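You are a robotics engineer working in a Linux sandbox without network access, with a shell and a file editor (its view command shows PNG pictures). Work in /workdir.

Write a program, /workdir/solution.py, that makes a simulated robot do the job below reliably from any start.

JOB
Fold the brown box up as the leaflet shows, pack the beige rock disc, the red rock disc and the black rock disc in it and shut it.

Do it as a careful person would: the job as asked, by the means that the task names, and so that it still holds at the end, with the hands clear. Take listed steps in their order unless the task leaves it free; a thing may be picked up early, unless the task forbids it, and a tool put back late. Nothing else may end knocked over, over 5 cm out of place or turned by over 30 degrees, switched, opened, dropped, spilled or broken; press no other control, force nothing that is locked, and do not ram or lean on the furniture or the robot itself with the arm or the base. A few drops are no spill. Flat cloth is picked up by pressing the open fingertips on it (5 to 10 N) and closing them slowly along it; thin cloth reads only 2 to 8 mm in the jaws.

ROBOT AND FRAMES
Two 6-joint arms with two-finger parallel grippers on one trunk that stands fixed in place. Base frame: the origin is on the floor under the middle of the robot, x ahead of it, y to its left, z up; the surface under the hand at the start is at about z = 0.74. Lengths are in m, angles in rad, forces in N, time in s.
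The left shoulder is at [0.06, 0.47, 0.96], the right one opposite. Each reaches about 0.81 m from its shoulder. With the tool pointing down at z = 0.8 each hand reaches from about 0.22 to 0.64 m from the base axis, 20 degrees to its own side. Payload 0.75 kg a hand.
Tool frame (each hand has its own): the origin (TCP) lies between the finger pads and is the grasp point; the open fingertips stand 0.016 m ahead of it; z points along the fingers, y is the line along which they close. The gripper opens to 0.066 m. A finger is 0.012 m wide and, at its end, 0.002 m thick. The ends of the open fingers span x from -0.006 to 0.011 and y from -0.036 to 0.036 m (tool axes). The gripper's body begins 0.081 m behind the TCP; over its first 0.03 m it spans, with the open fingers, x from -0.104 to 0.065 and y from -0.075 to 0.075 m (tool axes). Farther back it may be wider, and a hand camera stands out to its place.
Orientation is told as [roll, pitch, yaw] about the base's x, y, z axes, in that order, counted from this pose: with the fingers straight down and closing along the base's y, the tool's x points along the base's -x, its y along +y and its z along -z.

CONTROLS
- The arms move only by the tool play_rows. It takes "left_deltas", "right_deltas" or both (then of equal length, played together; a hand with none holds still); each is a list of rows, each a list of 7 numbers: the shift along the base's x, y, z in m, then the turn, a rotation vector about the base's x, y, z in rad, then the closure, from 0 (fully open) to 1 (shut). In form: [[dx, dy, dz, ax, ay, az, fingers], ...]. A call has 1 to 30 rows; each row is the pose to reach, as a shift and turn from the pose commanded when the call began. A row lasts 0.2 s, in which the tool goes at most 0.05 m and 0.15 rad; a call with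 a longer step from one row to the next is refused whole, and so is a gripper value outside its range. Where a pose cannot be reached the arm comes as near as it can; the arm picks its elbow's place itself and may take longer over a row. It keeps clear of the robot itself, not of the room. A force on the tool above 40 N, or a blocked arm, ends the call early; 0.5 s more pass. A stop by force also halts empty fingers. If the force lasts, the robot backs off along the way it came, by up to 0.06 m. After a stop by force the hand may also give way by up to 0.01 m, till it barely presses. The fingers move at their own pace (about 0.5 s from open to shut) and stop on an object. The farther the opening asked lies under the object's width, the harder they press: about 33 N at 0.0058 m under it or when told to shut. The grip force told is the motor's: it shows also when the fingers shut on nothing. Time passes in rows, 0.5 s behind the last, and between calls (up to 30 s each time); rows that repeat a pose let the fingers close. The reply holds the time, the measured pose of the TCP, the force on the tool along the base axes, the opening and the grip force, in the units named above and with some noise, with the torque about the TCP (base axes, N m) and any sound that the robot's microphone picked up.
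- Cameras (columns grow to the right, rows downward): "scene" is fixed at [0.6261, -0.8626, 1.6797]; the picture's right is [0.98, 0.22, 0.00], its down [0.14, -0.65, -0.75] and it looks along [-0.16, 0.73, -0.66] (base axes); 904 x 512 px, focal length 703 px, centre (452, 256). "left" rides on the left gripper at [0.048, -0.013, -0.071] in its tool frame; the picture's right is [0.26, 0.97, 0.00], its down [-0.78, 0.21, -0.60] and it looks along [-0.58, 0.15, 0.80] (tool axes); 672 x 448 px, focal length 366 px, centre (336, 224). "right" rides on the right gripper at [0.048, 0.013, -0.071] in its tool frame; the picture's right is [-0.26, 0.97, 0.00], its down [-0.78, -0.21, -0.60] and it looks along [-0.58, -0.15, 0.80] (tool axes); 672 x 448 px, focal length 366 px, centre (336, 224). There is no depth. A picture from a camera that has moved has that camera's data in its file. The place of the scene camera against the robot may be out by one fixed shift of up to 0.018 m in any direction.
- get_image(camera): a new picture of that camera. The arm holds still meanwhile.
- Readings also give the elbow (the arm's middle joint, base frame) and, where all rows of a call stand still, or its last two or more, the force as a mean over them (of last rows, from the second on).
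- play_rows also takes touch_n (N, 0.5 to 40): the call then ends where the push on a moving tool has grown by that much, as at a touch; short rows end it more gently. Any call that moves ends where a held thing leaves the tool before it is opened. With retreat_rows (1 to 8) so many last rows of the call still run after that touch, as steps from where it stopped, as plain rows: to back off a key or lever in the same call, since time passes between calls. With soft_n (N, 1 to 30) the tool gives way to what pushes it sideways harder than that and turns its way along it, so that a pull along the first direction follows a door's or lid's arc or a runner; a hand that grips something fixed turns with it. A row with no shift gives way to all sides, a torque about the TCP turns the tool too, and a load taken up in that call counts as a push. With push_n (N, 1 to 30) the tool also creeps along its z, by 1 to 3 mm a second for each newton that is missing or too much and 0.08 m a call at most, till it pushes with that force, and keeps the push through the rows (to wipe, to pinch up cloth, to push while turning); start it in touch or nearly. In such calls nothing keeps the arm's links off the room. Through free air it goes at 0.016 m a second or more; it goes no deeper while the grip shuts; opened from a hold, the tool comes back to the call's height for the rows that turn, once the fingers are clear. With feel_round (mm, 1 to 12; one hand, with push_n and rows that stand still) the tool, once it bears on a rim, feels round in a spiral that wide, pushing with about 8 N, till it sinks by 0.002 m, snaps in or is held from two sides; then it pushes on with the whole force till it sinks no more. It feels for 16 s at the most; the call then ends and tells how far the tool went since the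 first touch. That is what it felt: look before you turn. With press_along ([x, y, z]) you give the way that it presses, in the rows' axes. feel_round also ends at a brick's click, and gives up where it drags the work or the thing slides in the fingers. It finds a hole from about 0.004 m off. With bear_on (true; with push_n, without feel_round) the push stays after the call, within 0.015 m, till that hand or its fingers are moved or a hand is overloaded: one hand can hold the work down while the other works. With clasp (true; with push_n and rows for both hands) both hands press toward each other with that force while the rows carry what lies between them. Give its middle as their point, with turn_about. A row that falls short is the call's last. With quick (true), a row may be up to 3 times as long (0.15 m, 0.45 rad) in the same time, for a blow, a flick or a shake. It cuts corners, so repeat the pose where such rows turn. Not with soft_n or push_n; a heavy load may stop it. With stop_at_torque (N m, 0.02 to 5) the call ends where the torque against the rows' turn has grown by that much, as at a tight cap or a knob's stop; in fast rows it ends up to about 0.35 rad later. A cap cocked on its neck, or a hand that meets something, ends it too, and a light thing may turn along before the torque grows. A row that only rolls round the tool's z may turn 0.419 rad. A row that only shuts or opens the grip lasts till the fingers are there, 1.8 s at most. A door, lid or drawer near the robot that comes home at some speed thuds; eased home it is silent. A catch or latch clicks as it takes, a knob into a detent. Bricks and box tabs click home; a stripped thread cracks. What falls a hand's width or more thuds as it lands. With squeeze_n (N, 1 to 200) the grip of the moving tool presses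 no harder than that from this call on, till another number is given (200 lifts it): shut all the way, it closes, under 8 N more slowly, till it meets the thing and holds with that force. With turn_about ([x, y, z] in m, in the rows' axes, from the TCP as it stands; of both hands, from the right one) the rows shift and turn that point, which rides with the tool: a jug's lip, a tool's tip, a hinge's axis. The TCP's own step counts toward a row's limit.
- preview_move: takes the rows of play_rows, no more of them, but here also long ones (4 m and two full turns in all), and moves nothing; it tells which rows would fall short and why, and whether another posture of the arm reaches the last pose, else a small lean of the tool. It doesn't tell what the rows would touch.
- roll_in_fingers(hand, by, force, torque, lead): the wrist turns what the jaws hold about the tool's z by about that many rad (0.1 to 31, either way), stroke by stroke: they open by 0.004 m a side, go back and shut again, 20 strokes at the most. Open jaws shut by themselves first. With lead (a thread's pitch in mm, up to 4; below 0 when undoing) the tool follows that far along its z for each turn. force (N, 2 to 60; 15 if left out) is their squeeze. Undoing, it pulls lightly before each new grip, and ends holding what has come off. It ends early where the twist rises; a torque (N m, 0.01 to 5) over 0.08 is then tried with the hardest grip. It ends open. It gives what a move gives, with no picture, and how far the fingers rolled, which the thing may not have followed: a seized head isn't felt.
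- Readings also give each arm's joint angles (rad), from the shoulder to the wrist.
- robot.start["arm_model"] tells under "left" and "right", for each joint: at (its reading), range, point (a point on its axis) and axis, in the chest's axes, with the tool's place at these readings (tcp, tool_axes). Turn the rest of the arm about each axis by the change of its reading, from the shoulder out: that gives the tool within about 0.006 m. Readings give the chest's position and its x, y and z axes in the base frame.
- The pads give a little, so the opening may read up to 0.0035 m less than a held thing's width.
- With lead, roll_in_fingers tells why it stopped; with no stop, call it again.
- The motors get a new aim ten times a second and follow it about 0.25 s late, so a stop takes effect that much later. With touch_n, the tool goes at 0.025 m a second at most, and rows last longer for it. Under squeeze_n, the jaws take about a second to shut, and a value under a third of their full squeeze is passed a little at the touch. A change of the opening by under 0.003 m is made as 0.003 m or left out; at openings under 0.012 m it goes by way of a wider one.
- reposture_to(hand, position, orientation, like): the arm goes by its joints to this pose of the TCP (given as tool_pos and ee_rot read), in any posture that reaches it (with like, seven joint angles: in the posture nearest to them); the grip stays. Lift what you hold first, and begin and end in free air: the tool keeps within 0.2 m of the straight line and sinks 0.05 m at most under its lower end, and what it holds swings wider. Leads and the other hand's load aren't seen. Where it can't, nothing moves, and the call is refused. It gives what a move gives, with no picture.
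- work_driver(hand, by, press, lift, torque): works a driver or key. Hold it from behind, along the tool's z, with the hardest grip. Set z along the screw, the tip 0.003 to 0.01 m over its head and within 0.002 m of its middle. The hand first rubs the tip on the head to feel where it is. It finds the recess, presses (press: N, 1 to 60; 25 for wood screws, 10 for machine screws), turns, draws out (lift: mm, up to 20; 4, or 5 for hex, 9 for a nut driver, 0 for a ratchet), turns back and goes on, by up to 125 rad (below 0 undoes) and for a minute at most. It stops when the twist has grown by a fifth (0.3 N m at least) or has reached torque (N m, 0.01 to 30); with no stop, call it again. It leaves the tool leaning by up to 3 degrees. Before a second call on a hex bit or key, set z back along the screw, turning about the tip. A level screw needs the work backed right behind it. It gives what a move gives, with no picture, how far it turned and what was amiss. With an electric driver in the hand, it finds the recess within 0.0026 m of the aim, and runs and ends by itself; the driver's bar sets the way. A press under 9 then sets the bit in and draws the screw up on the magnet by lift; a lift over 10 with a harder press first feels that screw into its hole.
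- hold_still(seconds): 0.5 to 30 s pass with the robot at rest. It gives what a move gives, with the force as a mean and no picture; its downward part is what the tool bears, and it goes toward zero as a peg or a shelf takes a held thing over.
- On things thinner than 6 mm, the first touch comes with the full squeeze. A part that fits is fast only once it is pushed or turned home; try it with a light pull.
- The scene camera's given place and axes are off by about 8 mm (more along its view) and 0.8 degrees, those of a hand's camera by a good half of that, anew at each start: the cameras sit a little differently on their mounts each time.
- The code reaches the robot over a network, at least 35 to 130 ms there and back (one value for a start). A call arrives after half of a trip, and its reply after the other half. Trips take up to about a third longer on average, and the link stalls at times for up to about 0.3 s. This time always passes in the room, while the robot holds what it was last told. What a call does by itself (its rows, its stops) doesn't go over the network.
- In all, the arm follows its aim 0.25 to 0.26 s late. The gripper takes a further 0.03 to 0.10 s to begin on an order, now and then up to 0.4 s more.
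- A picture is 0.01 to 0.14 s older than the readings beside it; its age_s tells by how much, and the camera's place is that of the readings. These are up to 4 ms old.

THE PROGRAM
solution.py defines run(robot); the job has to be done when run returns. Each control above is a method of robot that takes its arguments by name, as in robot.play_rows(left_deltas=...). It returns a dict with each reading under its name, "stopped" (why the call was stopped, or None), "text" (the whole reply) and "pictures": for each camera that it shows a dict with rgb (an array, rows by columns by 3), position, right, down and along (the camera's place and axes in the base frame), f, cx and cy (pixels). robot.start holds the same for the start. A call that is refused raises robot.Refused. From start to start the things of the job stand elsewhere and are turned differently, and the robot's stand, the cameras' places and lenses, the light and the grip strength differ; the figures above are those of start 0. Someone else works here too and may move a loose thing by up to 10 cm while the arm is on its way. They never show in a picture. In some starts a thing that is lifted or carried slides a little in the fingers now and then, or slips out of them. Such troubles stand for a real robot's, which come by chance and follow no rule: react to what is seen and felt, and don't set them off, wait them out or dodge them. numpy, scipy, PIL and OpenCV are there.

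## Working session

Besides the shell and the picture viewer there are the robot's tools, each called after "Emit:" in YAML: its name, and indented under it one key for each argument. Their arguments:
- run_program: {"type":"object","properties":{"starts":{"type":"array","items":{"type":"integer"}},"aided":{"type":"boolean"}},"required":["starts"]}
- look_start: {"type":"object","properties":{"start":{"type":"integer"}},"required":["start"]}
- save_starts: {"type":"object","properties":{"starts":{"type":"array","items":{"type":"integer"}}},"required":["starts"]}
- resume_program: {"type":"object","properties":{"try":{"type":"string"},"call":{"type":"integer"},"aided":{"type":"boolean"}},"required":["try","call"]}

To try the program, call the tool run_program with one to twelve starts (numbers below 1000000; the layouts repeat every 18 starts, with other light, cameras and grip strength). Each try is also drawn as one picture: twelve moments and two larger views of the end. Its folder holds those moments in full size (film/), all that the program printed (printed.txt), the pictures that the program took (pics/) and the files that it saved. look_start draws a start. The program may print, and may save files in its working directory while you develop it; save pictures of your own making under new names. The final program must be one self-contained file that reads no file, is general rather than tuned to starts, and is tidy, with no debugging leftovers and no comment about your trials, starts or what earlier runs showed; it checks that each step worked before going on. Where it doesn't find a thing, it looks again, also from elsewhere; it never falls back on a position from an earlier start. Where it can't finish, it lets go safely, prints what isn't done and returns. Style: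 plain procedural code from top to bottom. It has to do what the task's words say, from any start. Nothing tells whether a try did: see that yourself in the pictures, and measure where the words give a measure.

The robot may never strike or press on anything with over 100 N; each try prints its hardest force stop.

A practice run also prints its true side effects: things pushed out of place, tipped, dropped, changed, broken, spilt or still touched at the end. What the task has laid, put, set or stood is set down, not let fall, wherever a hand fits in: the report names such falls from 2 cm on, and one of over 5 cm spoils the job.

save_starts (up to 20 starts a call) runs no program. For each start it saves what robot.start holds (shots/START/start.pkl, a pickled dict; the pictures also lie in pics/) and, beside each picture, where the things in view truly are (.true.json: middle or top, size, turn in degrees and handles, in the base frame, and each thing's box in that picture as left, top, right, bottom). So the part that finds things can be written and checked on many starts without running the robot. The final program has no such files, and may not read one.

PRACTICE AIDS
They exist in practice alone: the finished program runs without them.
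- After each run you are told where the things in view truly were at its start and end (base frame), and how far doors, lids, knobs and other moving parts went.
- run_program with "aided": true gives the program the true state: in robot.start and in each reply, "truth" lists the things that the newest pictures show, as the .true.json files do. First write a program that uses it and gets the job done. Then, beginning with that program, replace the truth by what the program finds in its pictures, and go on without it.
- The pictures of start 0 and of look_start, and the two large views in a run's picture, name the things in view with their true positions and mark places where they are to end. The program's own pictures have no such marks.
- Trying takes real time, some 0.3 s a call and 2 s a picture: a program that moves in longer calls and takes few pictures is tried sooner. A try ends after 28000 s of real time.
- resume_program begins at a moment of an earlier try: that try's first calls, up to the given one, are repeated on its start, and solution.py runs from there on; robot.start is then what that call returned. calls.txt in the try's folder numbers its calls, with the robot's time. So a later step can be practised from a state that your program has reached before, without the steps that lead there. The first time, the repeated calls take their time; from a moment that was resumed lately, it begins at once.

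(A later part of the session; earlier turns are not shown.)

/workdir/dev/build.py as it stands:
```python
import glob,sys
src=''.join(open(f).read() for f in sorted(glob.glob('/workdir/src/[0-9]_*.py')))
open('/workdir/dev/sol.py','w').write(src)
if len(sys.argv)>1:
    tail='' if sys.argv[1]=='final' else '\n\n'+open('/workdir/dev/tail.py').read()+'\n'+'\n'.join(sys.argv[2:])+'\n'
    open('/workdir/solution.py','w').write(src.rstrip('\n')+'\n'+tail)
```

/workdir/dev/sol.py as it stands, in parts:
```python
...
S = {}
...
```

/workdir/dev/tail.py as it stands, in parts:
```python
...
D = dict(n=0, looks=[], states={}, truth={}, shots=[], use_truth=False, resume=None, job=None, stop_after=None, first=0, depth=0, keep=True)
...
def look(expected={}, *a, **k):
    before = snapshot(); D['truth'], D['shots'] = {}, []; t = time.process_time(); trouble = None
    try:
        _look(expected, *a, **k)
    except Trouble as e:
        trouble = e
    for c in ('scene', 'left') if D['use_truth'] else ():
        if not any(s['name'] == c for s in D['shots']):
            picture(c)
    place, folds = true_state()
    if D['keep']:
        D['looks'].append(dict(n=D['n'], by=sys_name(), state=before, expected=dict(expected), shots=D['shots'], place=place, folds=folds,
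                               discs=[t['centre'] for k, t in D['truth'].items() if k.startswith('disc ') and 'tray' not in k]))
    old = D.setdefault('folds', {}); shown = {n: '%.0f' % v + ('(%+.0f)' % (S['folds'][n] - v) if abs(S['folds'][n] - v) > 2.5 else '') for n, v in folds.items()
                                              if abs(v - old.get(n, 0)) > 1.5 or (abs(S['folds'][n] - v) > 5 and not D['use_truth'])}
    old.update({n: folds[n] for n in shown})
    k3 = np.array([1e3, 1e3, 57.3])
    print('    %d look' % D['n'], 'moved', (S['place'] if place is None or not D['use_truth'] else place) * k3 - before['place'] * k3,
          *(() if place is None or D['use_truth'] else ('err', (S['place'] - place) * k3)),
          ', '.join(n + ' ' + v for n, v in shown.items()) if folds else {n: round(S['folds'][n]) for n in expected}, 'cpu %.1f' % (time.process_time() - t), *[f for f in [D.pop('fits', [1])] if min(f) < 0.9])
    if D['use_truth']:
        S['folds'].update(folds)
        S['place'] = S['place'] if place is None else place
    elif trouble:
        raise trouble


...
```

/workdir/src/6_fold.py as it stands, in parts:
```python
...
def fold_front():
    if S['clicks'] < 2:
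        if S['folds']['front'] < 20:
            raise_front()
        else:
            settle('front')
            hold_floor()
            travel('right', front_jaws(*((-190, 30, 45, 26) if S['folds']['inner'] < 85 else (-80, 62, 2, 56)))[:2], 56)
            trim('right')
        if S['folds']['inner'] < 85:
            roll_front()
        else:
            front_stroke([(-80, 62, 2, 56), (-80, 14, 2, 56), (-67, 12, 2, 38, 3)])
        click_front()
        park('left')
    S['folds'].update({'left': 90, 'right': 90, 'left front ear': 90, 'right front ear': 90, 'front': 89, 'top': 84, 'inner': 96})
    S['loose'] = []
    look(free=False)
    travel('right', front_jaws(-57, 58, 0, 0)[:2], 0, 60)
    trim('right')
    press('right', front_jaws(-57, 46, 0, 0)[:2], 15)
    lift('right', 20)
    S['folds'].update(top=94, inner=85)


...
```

```bash
cd /workdir; python3 - <<'EOF'
p='src/6_fold.py'; s=open(p).read()
s=s.replace("""    S['folds'].update({'left': 90, 'right': 90, 'left front ear': 90, 'right front ear': 90, 'front': 89, 'top': 84, 'inner': 96})
""","""    S['folds'].update(dict.fromkeys(['left', 'right', 'left front ear', 'right front ear', 'front', 'top', 'inner'], 90))
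""").replace("""    S['folds'].update(top=94, inner=85)
""","")
open(p,'w').write(s)
p='dev/tail.py'; s=open(p).read()
s=s.replace("(abs(S['folds'][n] - v) > 5 and not D['use_truth'])","(abs(S['folds'][n] - v) > 8 and not D['use_truth'])")
open(p,'w').write(s)
EOF
python3 dev/build.py dev
```

```text
(no output)
```

Emit:
run_program:
  starts: [18,26,32,21]
  aided: true

```text
start 18: the program ran to its end; ended at 909 s after 449 calls; force stops 0; side effects: none; picture: runs/105_start18/film.png
truly, at the start (base frame, m): brown box middle [0.317, 0.175, 0.741], turned -45.0 degrees; rock disc middle [0.455, -0.065, 0.753], turned -164.0 degrees; brown box inside top [0.319, 0.176, 0.743], turned -45.0 degrees; rock disc middle [0.496, -0.134, 0.753], turned -149.0 degrees; rock disc middle [0.537, -0.202, 0.753], turned -134.0 degrees; brown box back wall middle [0.376, 0.234, 0.741], turned to -0.0 degrees (shut 90.0, open 0.0); brown box right back ear middle [0.459, 0.15, 0.741], turned to 0.0 degrees (shut 90.0, open 0.0); brown box lid middle [0.431, 0.289, 0.741], turned to -0.0 degrees (shut 90.0, open 0.0); brown box right side middle [0.402, 0.092, 0.741], turned to 0.0 degrees (shut 90.0, open 0.0); brown box left back ear middle [0.292, 0.316, 0.741], turned to 0.0 degrees (shut 90.0, open 0.0); brown box front wall middle [0.259, 0.115, 0.741], turned to -0.0 degrees (shut 90.0, open 0.0); brown box right lid wing middle [0.509, 0.215, 0.741], turned to 0.0 degrees (shut 90.0, open 0.0); brown box left side middle [0.233, 0.258, 0.741], turned to 0.0 degrees (shut 90.0, open 0.0); brown box wall top middle [0.241, 0.098, 0.741], turned to -0.0 degrees (shut 90.0, open 0.0); brown box left lid wing middle [0.356, 0.367, 0.741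], turned to 0.0 degrees (shut 90.0, open 0.0); brown box right front ear middle [0.341, 0.031, 0.741], turned to -0.0 degrees (shut 90.0, open 0.0)
truly, at the end (base frame, m): brown box middle [0.325, 0.098, 0.741], turned -24.0 degrees; brown box inside top [0.325, 0.1, 0.743], turned -24.0 degrees; brown box back wall middle [0.351, 0.155, 0.763], turned to 87.3 degrees (shut 90.0, open 0.0); brown box left lid wing middle [0.243, 0.141, 0.765], turned to 88.1 degrees (shut 90.0, open 0.0); brown box lid middle [0.328, 0.105, 0.781], turned to 96.0 degrees (shut 90.0, open 0.0); brown box left side middle [0.237, 0.138, 0.763], turned to 89.9 degrees (shut 90.0, open 0.0); disc tray middle [0.496, -0.136, 0.744], turned -149.0 degrees; disc box leaflet middle [0.697, 0.435, 0.873], turned -51.0 degrees; brown box wall top middle [0.3, 0.045, 0.784], turned to 93.3 degrees (shut 90.0, open 0.0); brown box left front ear middle [0.237, 0.074, 0.763], turned to 89.5 degrees (shut 90.0, open 0.0); brown box right lid wing middle [0.411, 0.065, 0.765], turned to 89.4 degrees (shut 90.0, open 0.0); brown box lid flap middle [0.304, 0.053, 0.761], turned to 83.4 degrees (shut 90.0, open 0.0); brown box right side middle [0.412, 0.058, 0.763], turned to 90.8 degrees (shut 90.0, open 0.0); brown box inner wall middle [0.302, 0.048, 0.763], turned to 85.8 degrees (shut 90.0, open 0.0); brown box front wall middle [0.299, 0.042, 0.763], turned to 89.3 degrees (shut 90.0, open 0.0)
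truly, parts that move: brown box back wall turns from 90 (shut) to 0 (open) degrees: -0 at the start, -0.3 to 87.3 on the way, 87.3 at the end; brown box right back ear turns from 90 (shut) to 0 (open) degrees: 0 at the start, -51.3 to 151.2 on the way, 89.4 at the end; brown box lid turns from 90 (shut) to 0 (open) degrees: -0 at the start, -0 to 96 on the way, 96 at the end; brown box right side turns from 90 (shut) to 0 (open) degrees: 0 at the start, 0 to 154.8 on the way, 90.8 at the end; brown box left back ear turns from 90 (shut) to 0 (open) degrees: 0 at the start, -48.2 to 151 on the way, 89.4 at the end; brown box front wall turns from 90 (shut) to 0 (open) degrees: -0 at the start, -1.9 to 91 on the way, 89.3 at the end; brown box right lid wing turns from 90 (shut) to 0 (open) degrees: 0 at the start, 0 to 118.1 on the way, 89.4 at the end; brown box left side turns from 90 (shut) to 0 (open) degrees: 0 at the start, 0 to 153.4 on the way, 89.9 at the end
-0.2]  cpu 0.4
333 t=679 fold_lid()
335 t=684 carry([0.315, 0.095, -26.002],)
      grip left 1.9 [-1.5 -1.   0.2]
    342 look moved [-25.2 -48.8  -0.8] err [-2.8  0.2 -0.3] left 90, lid 27, back 36 cpu 2.8 [0.51, 0.94, 0.95]
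343 t=695 carry([0.315, 0.095, -26.002],)
      grip left 1.9 [-0.3 -0.4  1.1]
    351 look moved [ 1.   1.2 -0.9] err [-2.6  1.1 -0.3]  cpu 0.4
353 t=724 hold('right', (30, 4), [(112, 31)], 64, 20)
358 t=733 take_wing('right',)
      grip left 1.9 [-0.  -2.8 -2.8]
    369 look moved [-0.2 -1.8  0.1] err [-2.7  0.3 -0.2] back 38, right wing 61, flap -5 cpu 1.2
369 t=755 tuck_wing('right', 168)
    374 look moved [-0.1 -0.1  0.2] err [-2.5  0.9 -0.4] back 35, right wing 91 cpu 0.7
374 t=768 roll_flap(130,)
      grip left 2.0 [-1.2  0.1 -3.4]
    382 look moved [-0.2 -0.4  0.2] err [-2.8  0.7 -0. ] flap 62, back 18, lid 24 cpu 1.2
    386 look moved [ 1.  -0.2  0.4] err [-2.8  0.9 -0.1]  cpu 0.4
386 t=793 pack()
      spot beige scene (array([451., -68., 744.]), array([191.6, -86.6,   4. ]), array([-4., -0.]))
387 t=793 pack_disc('beige', [0.451, -0.068, 0.744])
      spot beige right (array([451.3, -67.8, 744. ]), array([191.8, -86.3,   4. ]), array([-3.7,  0.2]))
      grip right 40.5 [ 0.3 -0.6 -0.1]
    395 look moved [-0.1  0.2 -0.1] err [-2.9  1.  -0.2]  cpu 0.4
      spot red scene (array([ 493., -136.,  744.]), array([ 259.4, -129.2,    4. ]), array([-3.,  0.]))
399 t=810 pack_disc('red', [0.493, -0.136, 0.744])
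      spot red right (array([ 491., -137.,  744.]), array([ 258.1, -131. ,    4. ]), array([-5., -1.]))
      grip right 40.5 [-0.1 -0.3 -0.3]
    407 look moved [-0.2  0.3 -0.1] err [-2.7  1.2 -0.3]  cpu 0.4
      spot black scene (array([ 534. , -205.4,  744. ]), array([ 327.4, -173.1,    4. ]), array([-4. , -1.4]))
411 t=828 pack_disc('black', [0.534, -0.205, 0.744])
      spot black right (array([ 533., -205.,  744.]), array([ 326.4, -173.1,    4. ]), array([-5., -1.]))
      grip right 40.6 [-0.  -0.6 -0.7]
    419 look moved [-0.2  0.  -0.1] err [-3.   1.2 -0.4]  cpu 0.4
      spot beige scene None
      spot red scene None
      spot black scene None
    425 look moved [ 3.4 -0.   0.4] err [-2.8  1.2 -0.2]  cpu 0.4
425 t=845 shut()
445 t=896 overlook('left', [0.319, 0.094, 0.74], np.float64(0.2571622292937703))
    448 look moved [2.7 5.  1.3] err [-2.7  1.2 -0.1] lid 96(-4), back 87, flap 83(-11), right back ear 89 cpu 7.0 [0.98, 0.71, 0.93, 0.94, 0.98]
The box is folded, packed and shut.
END calls 449 t 908.7

start 26: the program ran to its end; ended at 969 s after 496 calls; force stops 1, the hardest at 47 N; side effects: none; picture: runs/105_start26/film.png
truly, at the start (base frame, m): brown box middle [0.325, 0.159, 0.741], turned -45.0 degrees; rock disc middle [0.553, -0.154, 0.753], turned 27.0 degrees; brown box inside top [0.326, 0.16, 0.743], turned -45.0 degrees; rock disc middle [0.499, -0.094, 0.753], turned 42.0 degrees; rock disc middle [0.446, -0.035, 0.753], turned 57.0 degrees; disc tray middle [0.499, -0.094, 0.744], turned 42.0 degrees; brown box back wall middle [0.384, 0.218, 0.741], turned to -0.0 degrees (shut 90.0, open 0.0); brown box right front ear middle [0.348, 0.015, 0.741], turned to -0.0 degrees (shut 90.0, open 0.0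); brown box lid middle [0.439, 0.273, 0.741], turned to -0.0 degrees (shut 90.0, open 0.0); brown box left back ear middle [0.3, 0.301, 0.741], turned to 0.0 degrees (shut 90.0, open 0.0); brown box right back ear middle [0.467, 0.134, 0.741], turned to 0.0 degrees (shut 90.0, open 0.0); brown box left side middle [0.242, 0.243, 0.741], turned to 0.0 degrees (shut 90.0, open 0.0); brown box right side middle [0.408, 0.075, 0.741], turned to 0.0 degrees (shut 90.0, open 0.0); brown box front wall middle [0.266, 0.1, 0.741], turned to -0.0 degrees (shut 90.0, open 0.0); brown box left lid wing middle [0.365, 0.351, 0.741], turned to 0.0 degrees (shut 90.0, open 0.0); brown box right lid wing middle [0.517, 0.199, 0.741], turned to 0.0 degrees (shut 90.0, open 0.0)
truly, at the end (base frame, m): brown box inside top [0.321, 0.098, 0.743], turned -25.0 degrees; brown box back wall middle [0.347, 0.153, 0.763], turned to 87.3 degrees (shut 90.0, open 0.0); disc box leaflet middle [0.635, 0.493, 0.873], turned -45.0 degrees; brown box left lid wing middle [0.239, 0.14, 0.766], turned to 88.2 degrees (shut 90.0, open 0.0); brown box lid middle [0.324, 0.102, 0.782], turned to 95.6 degrees (shut 90.0, open 0.0); brown box left side middle [0.234, 0.136, 0.763], turned to 91.4 degrees (shut 90.0, open 0.0); brown box wall top middle [0.296, 0.043, 0.784], turned to 92.7 degrees (shut 90.0, open 0.0); brown box right lid wing middle [0.406, 0.062, 0.766], turned to 90.0 degrees (shut 90.0, open 0.0); brown box left front ear middle [0.234, 0.072, 0.762], turned to 89.6 degrees (shut 90.0, open 0.0); brown box right side middle [0.408, 0.055, 0.763], turned to 89.8 degrees (shut 90.0, open 0.0); brown box lid flap middle [0.3, 0.051, 0.762], turned to 83.8 degrees (shut 90.0,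 open 0.0); brown box inner wall middle [0.298, 0.046, 0.763], turned to 86.4 degrees (shut 90.0, open 0.0); brown box front wall middle [0.295, 0.04, 0.763], turned to 89.3 degrees (shut 90.0, open 0.0)
truly, parts that move: brown box back wall turns from 90 (shut) to 0 (open) degrees: -0 at the start, -0.4 to 88.7 on the way, 87.3 at the end; brown box right front ear turns from 90 (shut) to 0 (open) degrees: -0 at the start, -42.6 to 144.5 on the way, 89.5 at the end; brown box lid turns from 90 (shut) to 0 (open) degrees: -0 at the start, -0 to 95.6 on the way, 95.6 at the end; brown box left back ear turns from 90 (shut) to 0 (open) degrees: 0 at the start, -52 to 149.6 on the way, 89.4 at the end; brown box right back ear turns from 90 (shut) to 0 (open) degrees: 0 at the start, -43.1 to 148.3 on the way, 89.3 at the end; brown box left side turns from 90 (shut) to 0 (open) degrees: 0 at the start, 0 to 154.5 on the way, 91.4 at the end; brown box right side turns from 90 (shut) to 0 (open) degrees: 0 at the start, 0 to 152.4 on the way, 89.8 at the end; brown box front wall turns from 90 (shut) to 0 (open) degrees: -0 at the start, -1.4 to 90.8 on the way, 89.3 at the end
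ck_wing('right', 168)
    398 look moved [ 0.1  0.1 -0.1] err [-2.8  0.2  0.5] back 34, right wing 92 cpu 0.7
398 t=796 roll_flap(130,)
      grip left 2.0 [-0.3 -2.4 -2.2]
    408 look moved [-0.5 -0.  -0.1] err [-3.3  0.1  0.4] flap 61, back 18, lid 26 cpu 1.2
    412 look moved [0.2 0.2 0.2] err [-3.1  0.3  0.5]  cpu 0.4
412 t=822 pack()
      spot beige scene (array([ 563.7, -164.3,  744. ]), array([ 335.4, -122.2,    4. ]), array([-2.3,  0.7]))
413 t=822 pack_disc('beige', [0.564, -0.164, 0.744])
      spot beige right (array([ 563., -163.,  744.]), array([ 334.2, -121.4,    4. ]), array([-3.,  2.]))
      grip right 40.5 [ 0.7 -0.2 -1.6]
    421 look moved [-0.2  0.2 -0.1] err [-3.3  0.5  0.4]  cpu 0.4
      spot red scene (array([ 510.9, -104. ,  744. ]), array([261.9, -90.7,   4. ]), array([-2.1,  1. ]))
425 t=841 pack_disc('red', [0.511, -0.104, 0.744])
      spot red right (array([ 509., -103.,  744.]), array([259.8, -90.6,   4. ]), array([-4.,  2.]))
      grip right 40.6 [-0.3 -2.1 -1.7]
      >> 431 play_rows stopped in row 5 (right hand): the held thing left the tool; the commanded pose is now the measured one []
Trouble while packing the discs: a pose is out of the right arm's reach
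433 t=856 withdraw()
    445 look moved [ 0.2 -0.1  0. ] err [-3.2  0.4  0.4]  cpu 0.4
445 t=870 pack()
      spot red scene (array([ 515.7, -101.1,  744. ]), array([264.8, -86.1,   4. ]), array([-2.3,  1.9]))
446 t=870 pack_disc('red', [0.516, -0.101, 0.744])
      spot red right (array([ 515., -101.,  744.]), array([264.1, -86.4,   4. ]), array([-3.,  2.]))
      grip right 40.6 [-2.1 -1.2 -2.4]
    454 look moved [ 0.   0.1 -0. ] err [-3.1  0.5  0.4]  cpu 0.4
      spot black scene (array([458.2, -44.7, 744. ]), array([188.4, -60.6,   4. ]), array([-1.8,  0.3]))
458 t=887 pack_disc('black', [0.458, -0.045, 0.744])
      spot black right (array([455., -43., 744.]), array([184.8, -60.5,   4. ]), array([-5.,  2.]))
      grip right 40.5 [-2.8  0.3 -2.5]
    466 look moved [-0.3 -0.1 -0. ] err [-3.4  0.6  0.4]  cpu 0.4
      spot beige scene None
      spot red scene None
      spot black scene None
    472 look moved [-1.   1.2 -0. ] err [-3.3  0.6  0.4]  cpu 0.4
472 t=904 shut()
492 t=955 overlook('left', [0.314, 0.094, 0.74], np.float64(0.2571622292937703))
    495 look moved [3.  3.  1.7] err [-3.5  0.6  0.7] lid 96(-5), back 87, flap 84(-5), right back ear 89(-6) cpu 8.5 [0.98, 0.74, 0.95, 0.97, 0.98]
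The box is folded, packed and shut.
END calls 496 t 969.4

start 32: the program ran to its end; ended at 26 s after 22 calls; force stops 0; side effects: none; picture: runs/105_start32/film.png
truly, at the start (base frame, m): brown box middle [0.313, 0.075, 0.741], turned -62.0 degrees; rock disc middle [0.487, -0.065, 0.753], turned -168.0 degrees; brown box inside top [0.314, 0.076, 0.743], turned -62.0 degrees; rock disc middle [0.524, -0.136, 0.753], turned -153.0 degrees; rock disc middle [0.56, -0.207, 0.753], turned -138.0 degrees; brown box back wall middle [0.386, 0.114, 0.741], turned to -0.0 degrees (shut 90.0, open 0.0); brown box left side middle [0.257, 0.179, 0.741], turned to 0.0 degrees (shut 90.0, open 0.0); brown box left back ear middle [0.33, 0.218, 0.741], turned to 0.0 degrees (shut 90.0, open 0.0); brown box right front ear middle [0.294, -0.069, 0.741], turned to -0.0 degrees (shut 90.0, open 0.0); brown box lid middle [0.455, 0.151, 0.741], turned to -0.0 degrees (shut 90.0, open 0.0); brown box front wall middle [0.24, 0.036, 0.741], turned to -0.0 degrees (shut 90.0, open 0.0); brown box left lid wing middle [0.407, 0.248, 0.741], turned to 0.0 degrees (shut 90.0, open 0.0); disc tray middle [0.524, -0.136, 0.744], turned -153.0 degrees; brown box right side middle [0.369, -0.029, 0.741], turned to 0.0 degrees (shut 90.0, open 0.0); brown box left front ear middle [0.182, 0.139, 0.741], turned to -0.0 degrees (shut 90.0, open 0.0); brown box wall top middle [0.218, 0.024, 0.741], turned to -0.0 degrees (shut 90.0, open 0.0)
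truly, at the end (base frame, m): brown box middle [0.313, 0.075, 0.741], turned -62.0 degrees; rock disc middle [0.487, -0.065, 0.753], turned -168.0 degrees; brown box inside top [0.314, 0.076, 0.743], turned -62.0 degrees; rock disc middle [0.524, -0.136, 0.753], turned -153.0 degrees; rock disc middle [0.56, -0.207, 0.753], turned -138.0 degrees; brown box left lid wing middle [0.407, 0.248, 0.741], turned to 0.0 degrees (shut 90.0, open 0.0); brown box left back ear middle [0.33, 0.218, 0.741], turned to 0.0 degrees (shut 90.0, open 0.0); brown box left side middle [0.257, 0.179, 0.741], turned to 0.0 degrees (shut 90.0, open 0.0); disc box leaflet middle [0.656, 0.424, 0.873], turned -52.0 degrees; brown box lid middle [0.455, 0.151, 0.741], turned to -0.0 degrees (shut 90.0, open 0.0); brown box lid flap middle [0.52, 0.186, 0.741], turned to 0.0 degrees (shut 90.0, open 0.0); brown box back wall middle [0.386, 0.114, 0.741], turned to -0.0 degrees (shut 90.0, open 0.0); disc tray middle [0.524, -0.136, 0.744], turned -153.0 degrees; brown box right front ear middle [0.294, -0.069, 0.741], turned to -0.0 degrees (shut 90.0, open 0.0)
truly, parts that move: brown box back wall turns from 90 (shut) to 0 (open) degrees: -0 at the start, -0 to -0 on the way, -0 at the end; brown box left side turns from 90 (shut) to 0 (open) degrees: 0 at the start, 0 to 0 on the way, 0 at the end; brown box left back ear turns from 90 (shut) to 0 (open) degrees: 0 at the start, 0 to 0 on the way, 0 at the end; brown box right front ear turns from 90 (shut) to 0 (open) degrees: -0 at the start, -0 to -0 on the way, -0 at the end; brown box lid turns from 90 (shut) to 0 (open) degrees: -0 at the start, -0 to -0 on the way, -0 at the end; brown box front wall turns from 90 (shut) to 0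 (open) degrees: -0 at the start, -0 to -0 on the way, -0 at the end; brown box left lid wing turns from 90 (shut) to 0 (open) degrees: 0 at the start, 0 to 0 on the way, 0 at the end; brown box right side turns from 90 (shut) to 0 (open) degrees: 0 at the start, 0 to 0 on the way, 0 at the end
6 t=8 survey()
Trouble while finding the blank: the blank is not to be seen
7 t=8 withdraw()
10 t=13 survey()
Trouble while finding the blank: the blank is not to be seen
11 t=13 withdraw()
14 t=17 survey()
Trouble while finding the blank: the blank is not to be seen
15 t=17 withdraw()
18 t=22 survey()
Trouble while finding the blank: the blank is not to be seen
19 t=22 withdraw()
Not done: finding the blank, folding the sides, folding the ears, folding the front wall, folding the back wall, folding the wings and the flap, packing the discs, shutting the box
END calls 22 t 26.1

start 21: the program ran to its end; ended at 900 s after 428 calls; force stops 0; side effects: none; picture: runs/105_start21/film.png
truly, at the start (base frame, m): brown box middle [0.357, 0.063, 0.741], turned -37.0 degrees; rock disc middle [0.443, -0.186, 0.753], turned -135.0 degrees; brown box inside top [0.358, 0.064, 0.743], turned -37.0 degrees; rock disc middle [0.512, -0.225, 0.753], turned -120.0 degrees; rock disc middle [0.582, -0.265, 0.753], turned -105.0 degrees; disc tray middle [0.512, -0.225, 0.744], turned -120.0 degrees; brown box front wall middle [0.307, -0.004, 0.741], turned to -0.0 degrees (shut 90.0, open 0.0); brown box left front ear middle [0.211, 0.066, 0.741], turned to -0.0 degrees (shut 90.0, open 0.0); brown box left side middle [0.263, 0.134, 0.741], turned to 0.0 degrees (shut 90.0, open 0.0); brown box wall top middle [0.292, -0.024, 0.741], turned to -0.0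 degrees (shut 90.0, open 0.0); brown box inner wall middle [0.277, -0.043, 0.741], turned to 0.0 degrees (shut 90.0, open 0.0); brown box back wall middle [0.407, 0.129, 0.741], turned to -0.0 degrees (shut 90.0, open 0.0); brown box left back ear middle [0.313, 0.2, 0.741], turned to 0.0 degrees (shut 90.0, open 0.0); brown box right front ear middle [0.4, -0.076, 0.741], turned to -0.0 degrees (shut 90.0, open 0.0); brown box right side middle [0.451, -0.008, 0.741], turned to 0.0 degrees (shut 90.0, open 0.0); brown box right back ear middle [0.501, 0.058, 0.741], turned to 0.0 degrees (shut 90.0, open 0.0)
truly, at the end (base frame, m): brown box inside top [0.323, 0.095, 0.743], turned -25.0 degrees; brown box back wall middle [0.349, 0.15, 0.763], turned to 87.2 degrees (shut 90.0, open 0.0); disc box leaflet middle [0.651, 0.398, 0.873], turned -46.0 degrees; brown box left lid wing middle [0.241, 0.137, 0.767], turned to 89.4 degrees (shut 90.0, open 0.0); brown box lid middle [0.325, 0.1, 0.783], turned to 94.6 degrees (shut 90.0, open 0.0); brown box left side middle [0.235, 0.134, 0.763], turned to 91.4 degrees (shut 90.0, open 0.0); disc tray middle [0.512, -0.225, 0.744], turned -120.0 degrees; brown box wall top middle [0.298, 0.04, 0.784], turned to 93.2 degrees (shut 90.0, open 0.0); brown box right lid wing middle [0.408, 0.059, 0.767], turned to 90.7 degrees (shut 90.0, open 0.0); brown box left front ear middle [0.235, 0.069, 0.762], turned to 89.6 degrees (shut 90.0, open 0.0); brown box lid flap middle [0.301, 0.048, 0.764], turned to 84.9 degrees (shut 90.0, open 0.0); brown box right side middle [0.41, 0.053, 0.763], turned to 89.7 degrees (shut 90.0, open 0.0); brown box inner wall middle [0.299, 0.044, 0.763], turned to 85.8 degrees (shut 90.0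, open 0.0)
truly, parts that move: brown box front wall turns from 90 (shut) to 0 (open) degrees: -0 at the start, -2.6 to 90.7 on the way, 89.3 at the end; brown box left front ear turns from 90 (shut) to 0 (open) degrees: -0 at the start, -39.2 to 150 on the way, 89.6 at the end; brown box left side turns from 90 (shut) to 0 (open) degrees: 0 at the start, 0 to 151.1 on the way, 91.4 at the end; brown box wall top turns from 90 (shut) to 0 (open) degrees: -0 at the start, -0.2 to 98.9 on the way, 93.2 at the end; brown box inner wall turns from 90 (shut) to 0 (open) degrees: 0 at the start, 0 to 107.6 on the way, 85.8 at the end; brown box back wall turns from 90 (shut) to 0 (open) degrees: -0 at the start, -0.3 to 90.6 on the way, 87.2 at the end; brown box left back ear turns from 90 (shut) to 0 (open) degrees: 0 at the start, -39.7 to 151 on the way, 89.4 at the end; brown box right front ear turns from 90 (shut) to 0 (open) degrees: -0 at the start, -51.5 to 137.5 on the way, 89.5 at the end
  cpu 0.4
    321 look moved [0.1 0.  0. ] err [-1.9  1.8  0.6]  cpu 0.4
321 t=677 fold_lid()
323 t=682 carry([0.315, 0.095, -26.002],)
      grip left 1.8 [-0.3 -0.2  2.5]
    330 look moved [ 1.  -1.   0.3] err [-2.4  1.   0.7] right front ear 90 cpu 0.4
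332 t=703 hold('right', (30, 4), [(112, 31)], 64, 20)
337 t=712 take_wing('right',)
      grip left 1.8 [-0.7 -0.6 -5.8]
    347 look moved [-0.2 -1.4  0.2] err [-2.5  0.8  0.8] right 90, back 43, right wing 60, flap -4 cpu 1.2
347 t=734 tuck_wing('right', 168)
    354 look moved [ 0.  -0.3  0. ] err [-2.   0.9  0.6] right back ear 85, back 38, right wing 92 cpu 0.6
354 t=750 roll_flap(130,)
      grip left 1.8 [-3.1  0.1 -3.4]
    361 look moved [-0.4 -0.1 -0.1] err [-2.5  1.2  0.9] flap 61, back 18, lid 25 cpu 1.3
    365 look moved [ 0.5 -0.2  0.1] err [-2.6  1.   0.9]  cpu 0.4
365 t=775 pack()
      spot beige scene (array([ 444.8, -183.2,  744. ]), array([ 235.2, -192.6,    4. ]), array([1.8, 2.8]))
366 t=775 pack_disc('beige', [0.445, -0.183, 0.744])
      spot beige right (array([ 441.4, -184. ,  744. ]), array([ 232.5, -194.8,    4. ]), array([-1.6,  2. ]))
      grip right 40.3 [ 0.7 -1.3 -2.5]
    374 look moved [-0.1  0.1 -0.1] err [-2.7  1.1  0.8]  cpu 0.4
      spot red scene (array([ 514., -222.,  744.]), array([ 314.6, -197.4,    4. ]), array([2., 3.]))
378 t=794 pack_disc('red', [0.514, -0.222, 0.744])
      spot red right (array([ 511.4, -223.1,  744. ]), array([ 312.8, -199.6,    4. ]), array([-0.6,  1.9]))
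      grip right 40.3 [ 2.1 -0.6 -0.3]
    386 look moved [ 0.  -0.1  0.1] err [-2.7  1.   1. ]  cpu 0.4
      spot black scene (array([ 585., -260.,  744.]), array([ 394.7, -201.6,    4. ]), array([3., 5.]))
390 t=813 pack_disc('black', [0.585, -0.26, 0.744])
      spot black right (array([ 581.3, -262.2,  744. ]), array([ 392.2, -205.2,    4. ]), array([-0.7,  2.8]))
      grip right 40.7 [ 0.5 -1.1 -1.4]
    398 look moved [-0.1  0.  -0.1] err [-2.8  1.   0.9]  cpu 0.4
      spot beige scene None
      spot red scene None
      spot black scene (array([322.2, 105.1, 744. ]), array([ 0.3, 14.6,  4. ]), array([1.2, 2.1]))
    404 look moved [ 1.5 -0.   0.3] err [-2.7  1.4  0.8]  cpu 0.4
404 t=833 shut()
424 t=885 overlook('left', [0.317, 0.092, 0.74], np.float64(0.2571622292937703))
    427 look moved [2.8 2.6 1.4] err [-2.5  1.4  0.8] lid 95(-3), back 87, flap 85, right back ear 89(-6) cpu 8.1 [0.98, 0.68, 0.85, 0.94, 0.98]
The box is folded, packed and shut.
END calls 428 t 899.5
```

```bash
cd /workdir; for s in 26 18; do echo == $s; grep -v "grip \|spot " runs/105_start$s/printed.txt | cut -c1-170 | head -75; done
```

```text
== 26
6 t=8 survey()
7 t=8 overlook('left', [0.344, 0.18, 0.74], 0.4)
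calibrated {'left': array([-1.2, -0.2,  0.3,  2.5,  1.5,  2.1]), 'right': array([ 0.3, -0.1,  0.2,  0.1, -0. ,  0.5])} [321.  159.6 -44.8] [-4.   0.4  0.3]
    42 look moved [-0. -0. -0.] err [-4.   0.4  0.3]  cpu 0.4
42 t=68 fold_sides()
    44 look moved [-0.   0.1  0. ] err [-4.1  0.5  0.3]  cpu 0.7
45 t=68 drag([0.34, 0.16, -44.807],)
    54 look moved [-2.9 -2.9  0.3] err [-4.1  0.3  0.2]  cpu 0.4
55 t=86 hold('right', (100, -75), [(140, 30), (120, 30), (100, 35), (140, 20), (120, 20), (105, 45)], 44, 14)
57 t=94 bite_side('left',)
      >> 64 play_rows stopped in row 3 (left hand): the force on the tool passed its limit at 47 N (the readings are from after the stop); the commanded pose is now the m
Trouble while folding the sides: stopped in row 3 (left hand): the force on the tool passed its limit at 47 N (the readings are from after the stop); the commanded pose i
64 t=105 withdraw()
    77 look moved [ 0.3 -1.7 -0.2] err [-4.2  0.7  0.2]  cpu 0.4
77 t=124 fold_sides()
    79 look moved [ 0. -0. -0.] err [-4.2  0.6  0.2]  cpu 0.7
80 t=124 hold('right', (100, -75), [(140, 30), (120, 30), (100, 35), (140, 20), (120, 20), (105, 45)], 44, 14)
85 t=136 bite_side('left',)
    96 look moved [0.4 0.6 0.1] err [-3.8  0.7  0.2] left 22 cpu 0.7
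96 t=155 bite_side('left',)
    104 look moved [ 0.2 -0.3  0.1] err [-3.7  0.4  0.3] left 35 cpu 0.6
104 t=171 bite_side('left',)
    115 look moved [ 0.1 -0.1  0. ] err [-3.6  0.3  0.3] left 52 cpu 0.6
115 t=190 bite_side('left',)
    124 look moved [ 0.   0.1 -0. ] err [-3.6  0.4  0.3] left 76, left back ear -3, left front ear -3 cpu 0.6
127 t=219 carry([0.38, 0.175, -30.002],)
    134 look moved [-1.8  0.1 -1. ] err [-4.   0.7  0.5]  cpu 0.4
136 t=234 hold('right', (15, -125), [(115, 48)], 50, 12)
140 t=244 bite_side('right',)
    151 look moved [-4.   1.5  1.3] err [-3.9  0.6  0.2] right 21 cpu 0.6
151 t=263 bite_side('right',)
    162 look moved [-5.5  2.   1.7] err [-4.2  0.4  0.3] right 24 cpu 0.6
162 t=282 bite_side('right',)
    173 look moved [-1.9  0.8  0.7] err [-3.7  0.4  0.4] right 38 cpu 0.6
173 t=301 bite_side('right',)
    185 look moved [-0.2  0.1  0. ] err [-4.1  0.4  0.4] right 75 cpu 0.7
185 t=325 crease_side('left', 15)
    192 look moved [-0.1 -0.4  0.1] err [-4.2  0.2  0.5] left 91, left front ear -24, left back ear -24 cpu 1.2
192 t=352 crease_side('right', 15)
200 t=376 overlook('left', [0.366, 0.179, 0.74], np.float64(0.25567249940369746))
    203 look moved [ 0.2 -0.2 -0. ] err [-4.  -0.2  0.4] right 90, right front ear -19, right back ear -19 cpu 2.4
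    205 look moved [ 0. -0.  0.] err [-4.  -0.2  0.4]  cpu 0.4
205 t=379 fold_ears()
205 t=379 roll_ear('left', 'back')
    218 look moved [ 0.8 -0.1 -0.3] err [-4.   0.3  0.3] left back ear 84, left 88 cpu 1.1
218 t=414 tuck_ear('left', 'back', 168)
    224 look moved [ 0.5 -0.6 -0.1] err [-4.1 -0.2  0.3] left back ear 91 cpu 0.6
224 t=427 roll_ear('right', 'back')
    236 look moved [ 0.2  0.3 -0.1] err [-3.9  0.3  0.4] right back ear 85, right 87 cpu 1.1
236 t=451 roll_ear('left', 'front')
    248 look moved [-0.3  0.3 -0. ] err [-4.2  0.6  0.3] left front ear 84 cpu 1.1
248 t=479 roll_ear('right', 'front')
    260 look moved [ 2.9 -0.4 -1.2] err [-4.1  0.3  0.1] right front ear 82, right 85 cpu 1.0
260 t=507 tuck_ear('right', 'front', 164)
    266 look moved [-6.2  4.2  1.9] err [-4.5  0.4  0. ] right front ear 89 cpu 0.7
    269 look moved [ 0.   0.3 -0. ] err [-4.5  0.7  0. ]  cpu 0.5
269 t=523 fold_front()
269 t=523 raise_front()
270 t=523 carry([0.325, 0.06, -26.002],)
    277 look moved [-0.8  3.7  0.5] err [-3.6  1.1  0. ]  cpu 0.4
    284 look moved [-2.7  0.4 -0.6] err [-4.7  2.5  0.1] top 2, front 2(-3), left 92 cpu 0.4
284 t=556 hold('left', (-10, 24), [(-80, 25)], 34, 14)
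    293 look moved [ 2.2 -1.9  0.2] err [-3.1  0.6  0.2] left back ear 88, left 90, front 28(-5) cpu 1.0
293 t=576 roll_front()
      >> 295 play_rows stopped in row 30 (right hand): the held thing left the tool; the commanded pose is now the measured one []
298 t=600 click_front()
      >> 301 play_rows None ['heard: click, click']
    308 look moved [1.3 0.1 0.1] err [-3.   1.2  0.2] top 81(+9), front 89, right 92, left front ear 90, left 92 cpu 0.4
    318 look moved [0.3 0.7 0. ] err [-2.7  1.6  0.2] top 94(-4) cpu 0.4
318 t=630 fold_back()
319 t=630 take_front()
325 t=640 raise_lid()
    345 look moved [ 0.1 -1.3  0.5] err [-3.4  0.7  0.3] right back ear 87(-3), left wing 69, back 41, left back ear 89, lid 24 cpu 1.5
345 t=690 tuck_wing('left', 168)
    350 look moved [ 2.7 -1.  -1.8] err [-3.   0.2  0.2] left wing 89(-3), back 36, lid 28, inner 87(+3) cpu 0.7
== 18
6 t=8 survey()
7 t=8 overlook('left', [0.376, 0.24, 0.74], 0.4)
calibrated {'left': array([ 0.6, -0.1,  0.2, -1. ,  0.1, -0.4]), 'right': array([-0.6,  0.3, -0.2,  1.1,  1.7,  0.9])} [314.9 175.4 -44.9] [-2.5  0.8 -0.2]
    42 look moved [ 0.   0.3 -0. ] err [-2.5  1.2 -0.1]  cpu 0.4
42 t=72 fold_sides()
    44 look moved [ 0.  0. -0.] err [-2.4  1.2 -0.1]  cpu 0.7
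45 t=72 drag([0.34, 0.175, -44.865],)
    51 look moved [-2.5 -1.9 -0.3] err [-2.9  1.1 -0.4]  cpu 0.4
52 t=86 hold('right', (100, -75), [(140, 30), (120, 30), (100, 35), (140, 20), (120, 20), (105, 45)], 44, 14)
57 t=97 bite_side('left',)
66 t=114 overlook('left', [0.337, 0.173, 0.74], np.float64(0.221108586027786))
    69 look moved [0.7 0.4 0.1] err [-2.4  1.1 -0.1] left 22 cpu 1.4
69 t=117 bite_side('left',)
77 t=134 overlook('left', [0.338, 0.173, 0.74], np.float64(0.2346608705882855))
    80 look moved [ 0.1 -0.1 -0. ] err [-2.6  1.   0. ] left 27 cpu 1.3
80 t=137 bite_side('left',)
    88 look moved [ 0.2 -0.2  0.1] err [-2.4  1.  -0. ] left 40 cpu 0.6
88 t=153 bite_side('left',)
      >> 94 play_rows stopped in row 30 (left hand): the held thing left the tool; the commanded pose is now the measured one []
    99 look moved [ 0.   0.  -0.1] err [-2.3  1.  -0.1] left 75 cpu 0.7
104 t=186 carry([0.38, 0.175, -30.002],)
    113 look moved [-1.1 -0.3 -0.5] err [-2.3  0.7 -0.1]  cpu 0.4
115 t=204 hold('right', (15, -125), [(115, 48)], 50, 12)
120 t=216 bite_side('right',)
    131 look moved [-5.5  1.2  1.7] err [-2.6  0.5 -0.3] right 20 cpu 0.6
131 t=235 bite_side('right',)
    142 look moved [-0.1  0.1 -0. ] err [-2.5  0.2 -0.3] right 30 cpu 0.6
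142 t=254 bite_side('right',)
    153 look moved [ 0.4 -0.3  0.1] err [-2.1 -0.  -0.2] right 47 cpu 0.6
153 t=273 bite_side('right',)
    165 look moved [-0.8  0.5  0.1] err [-2.7  0.4  0. ] right 76, right front ear -2 cpu 0.7
165 t=296 crease_side('left', 15)
    172 look moved [ 0.2 -0.2  0.1] err [-2.5  0.3  0.1] left 91, left front ear -22, left back ear -22 cpu 1.1
172 t=324 crease_side('right', 15)
    179 look moved [-0.3 -0.4 -0.2] err [-2.6 -0.1 -0.1] right 91, right front ear -23, right back ear -23 cpu 1.2
    181 look moved [-0.1  0.  -0. ] err [-2.7 -0.1 -0.1]  cpu 0.4
181 t=346 fold_ears()
181 t=346 roll_ear('left', 'back')
    191 look moved [0.3 0.8 0. ] err [-2.6  0.8 -0.1] left back ear 85, left 88(+3) cpu 1.1
191 t=373 roll_ear('right', 'back')
    203 look moved [-0.2 -0.1  0.2] err [-2.2  0.8 -0.3] right back ear 84, right 87 cpu 1.1
203 t=400 tuck_ear('right', 'back', 168)
209 t=413 overlook('left', [0.373, 0.176, 0.74], np.float64(0.2556791814707448))
    212 look moved [-1.9 -0.2  0.6] err [-2.5  0.4 -0.1] right back ear 93 cpu 1.2
212 t=416 roll_ear('left', 'front')
    222 look moved [-0.6  0.9  0.2] err [-2.3  1.1 -0.3] left front ear 84 cpu 1.1
222 t=437 tuck_ear('left', 'front', 164)
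    227 look moved [ 1.2 -0.9 -0.2] err [-2.5  0.4  0.1] left front ear 90 cpu 0.6
227 t=450 roll_ear('right', 'front')
    239 look moved [ 3.   0.2 -1.5] err [-2.6  0.4 -0.2] right front ear 82, right 85 cpu 1.0
239 t=478 tuck_ear('right', 'front', 164)
    246 look moved [-3.1  1.2  0.8] err [-3.   0.4 -0.3] right front ear 89 cpu 0.6
    249 look moved [0.2 0.3 0. ] err [-2.8  0.6 -0.3]  cpu 0.4
249 t=495 fold_front()
249 t=495 raise_front()
250 t=495 carry([0.325, 0.06, -26.002],)
    257 look moved [-0.6 -0.3 -0.1] err [-3.   1.5 -0.3] left 92 cpu 1.3 [0.88, 0.88, 0.88]
    267 look moved [-1.2  0.7 -0.9] err [-4.3  3.4 -0.6] inner 2, top 2, front 2(-3) cpu 0.4
267 t=531 hold('left', (-10, 24), [(-80, 25)], 34, 14)
    276 look moved [ 1.6 -2.1  0.5] err [-2.7  0.7 -0.3] top 0(-3), front 29(-3) cpu 1.0
276 t=552 roll_front()
281 t=575 click_front()
      >> 284 play_rows None ['heard: click, click']
    289 look moved [1.2 0.6 0.1] err [-2.3  1.1  0. ] top 81(+9), inner 98(-8), front 89, right 92 cpu 0.4
    296 look moved [-0.5 -1.1 -0.2] err [-2.2  1.   0. ] top 95(-5), inner 84(+6) cpu 0.4
296 t=601 fold_back()
297 t=601 take_front()
301 t=608 raise_lid()
    321 look moved [-1.  -0.   0.2] err [-3.4  0.7 -0.1] inner 86(+4), left wing 69, back 42(-3), left back ear 87(-3), lid 25(+3) cpu 1.4
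321 t=660 tuck_wing('left', 168)
    328 look moved [ 4.7 -1.4 -3. ] err [-2.9  0.1 -0.2] left wing 89, back 38, lid 30 cpu 0.7
    331 look moved [0.7 3.  0.3] err [-2.8  0.3 -0.2] top 93(-3) cpu 0.4
    333 look moved [-0.   0.1 -0. ] err [-2.9  0.4 -0.2]  cpu 0.4
333 t=679 fold_lid()
335 t=684 carry([0.315, 0.095, -26.002],)
```

```bash
cd /workdir; ls runs/105_start32/pics | head; cp $(ls runs/105_start32/pics/*scene.png | sed -n 2p) v.png
```

```text
000_left.json
000_left.png
000_right.json
000_right.png
000_scene.json
000_scene.png
008_scene.json
008_scene.png
012_scene.json
012_scene.png
```

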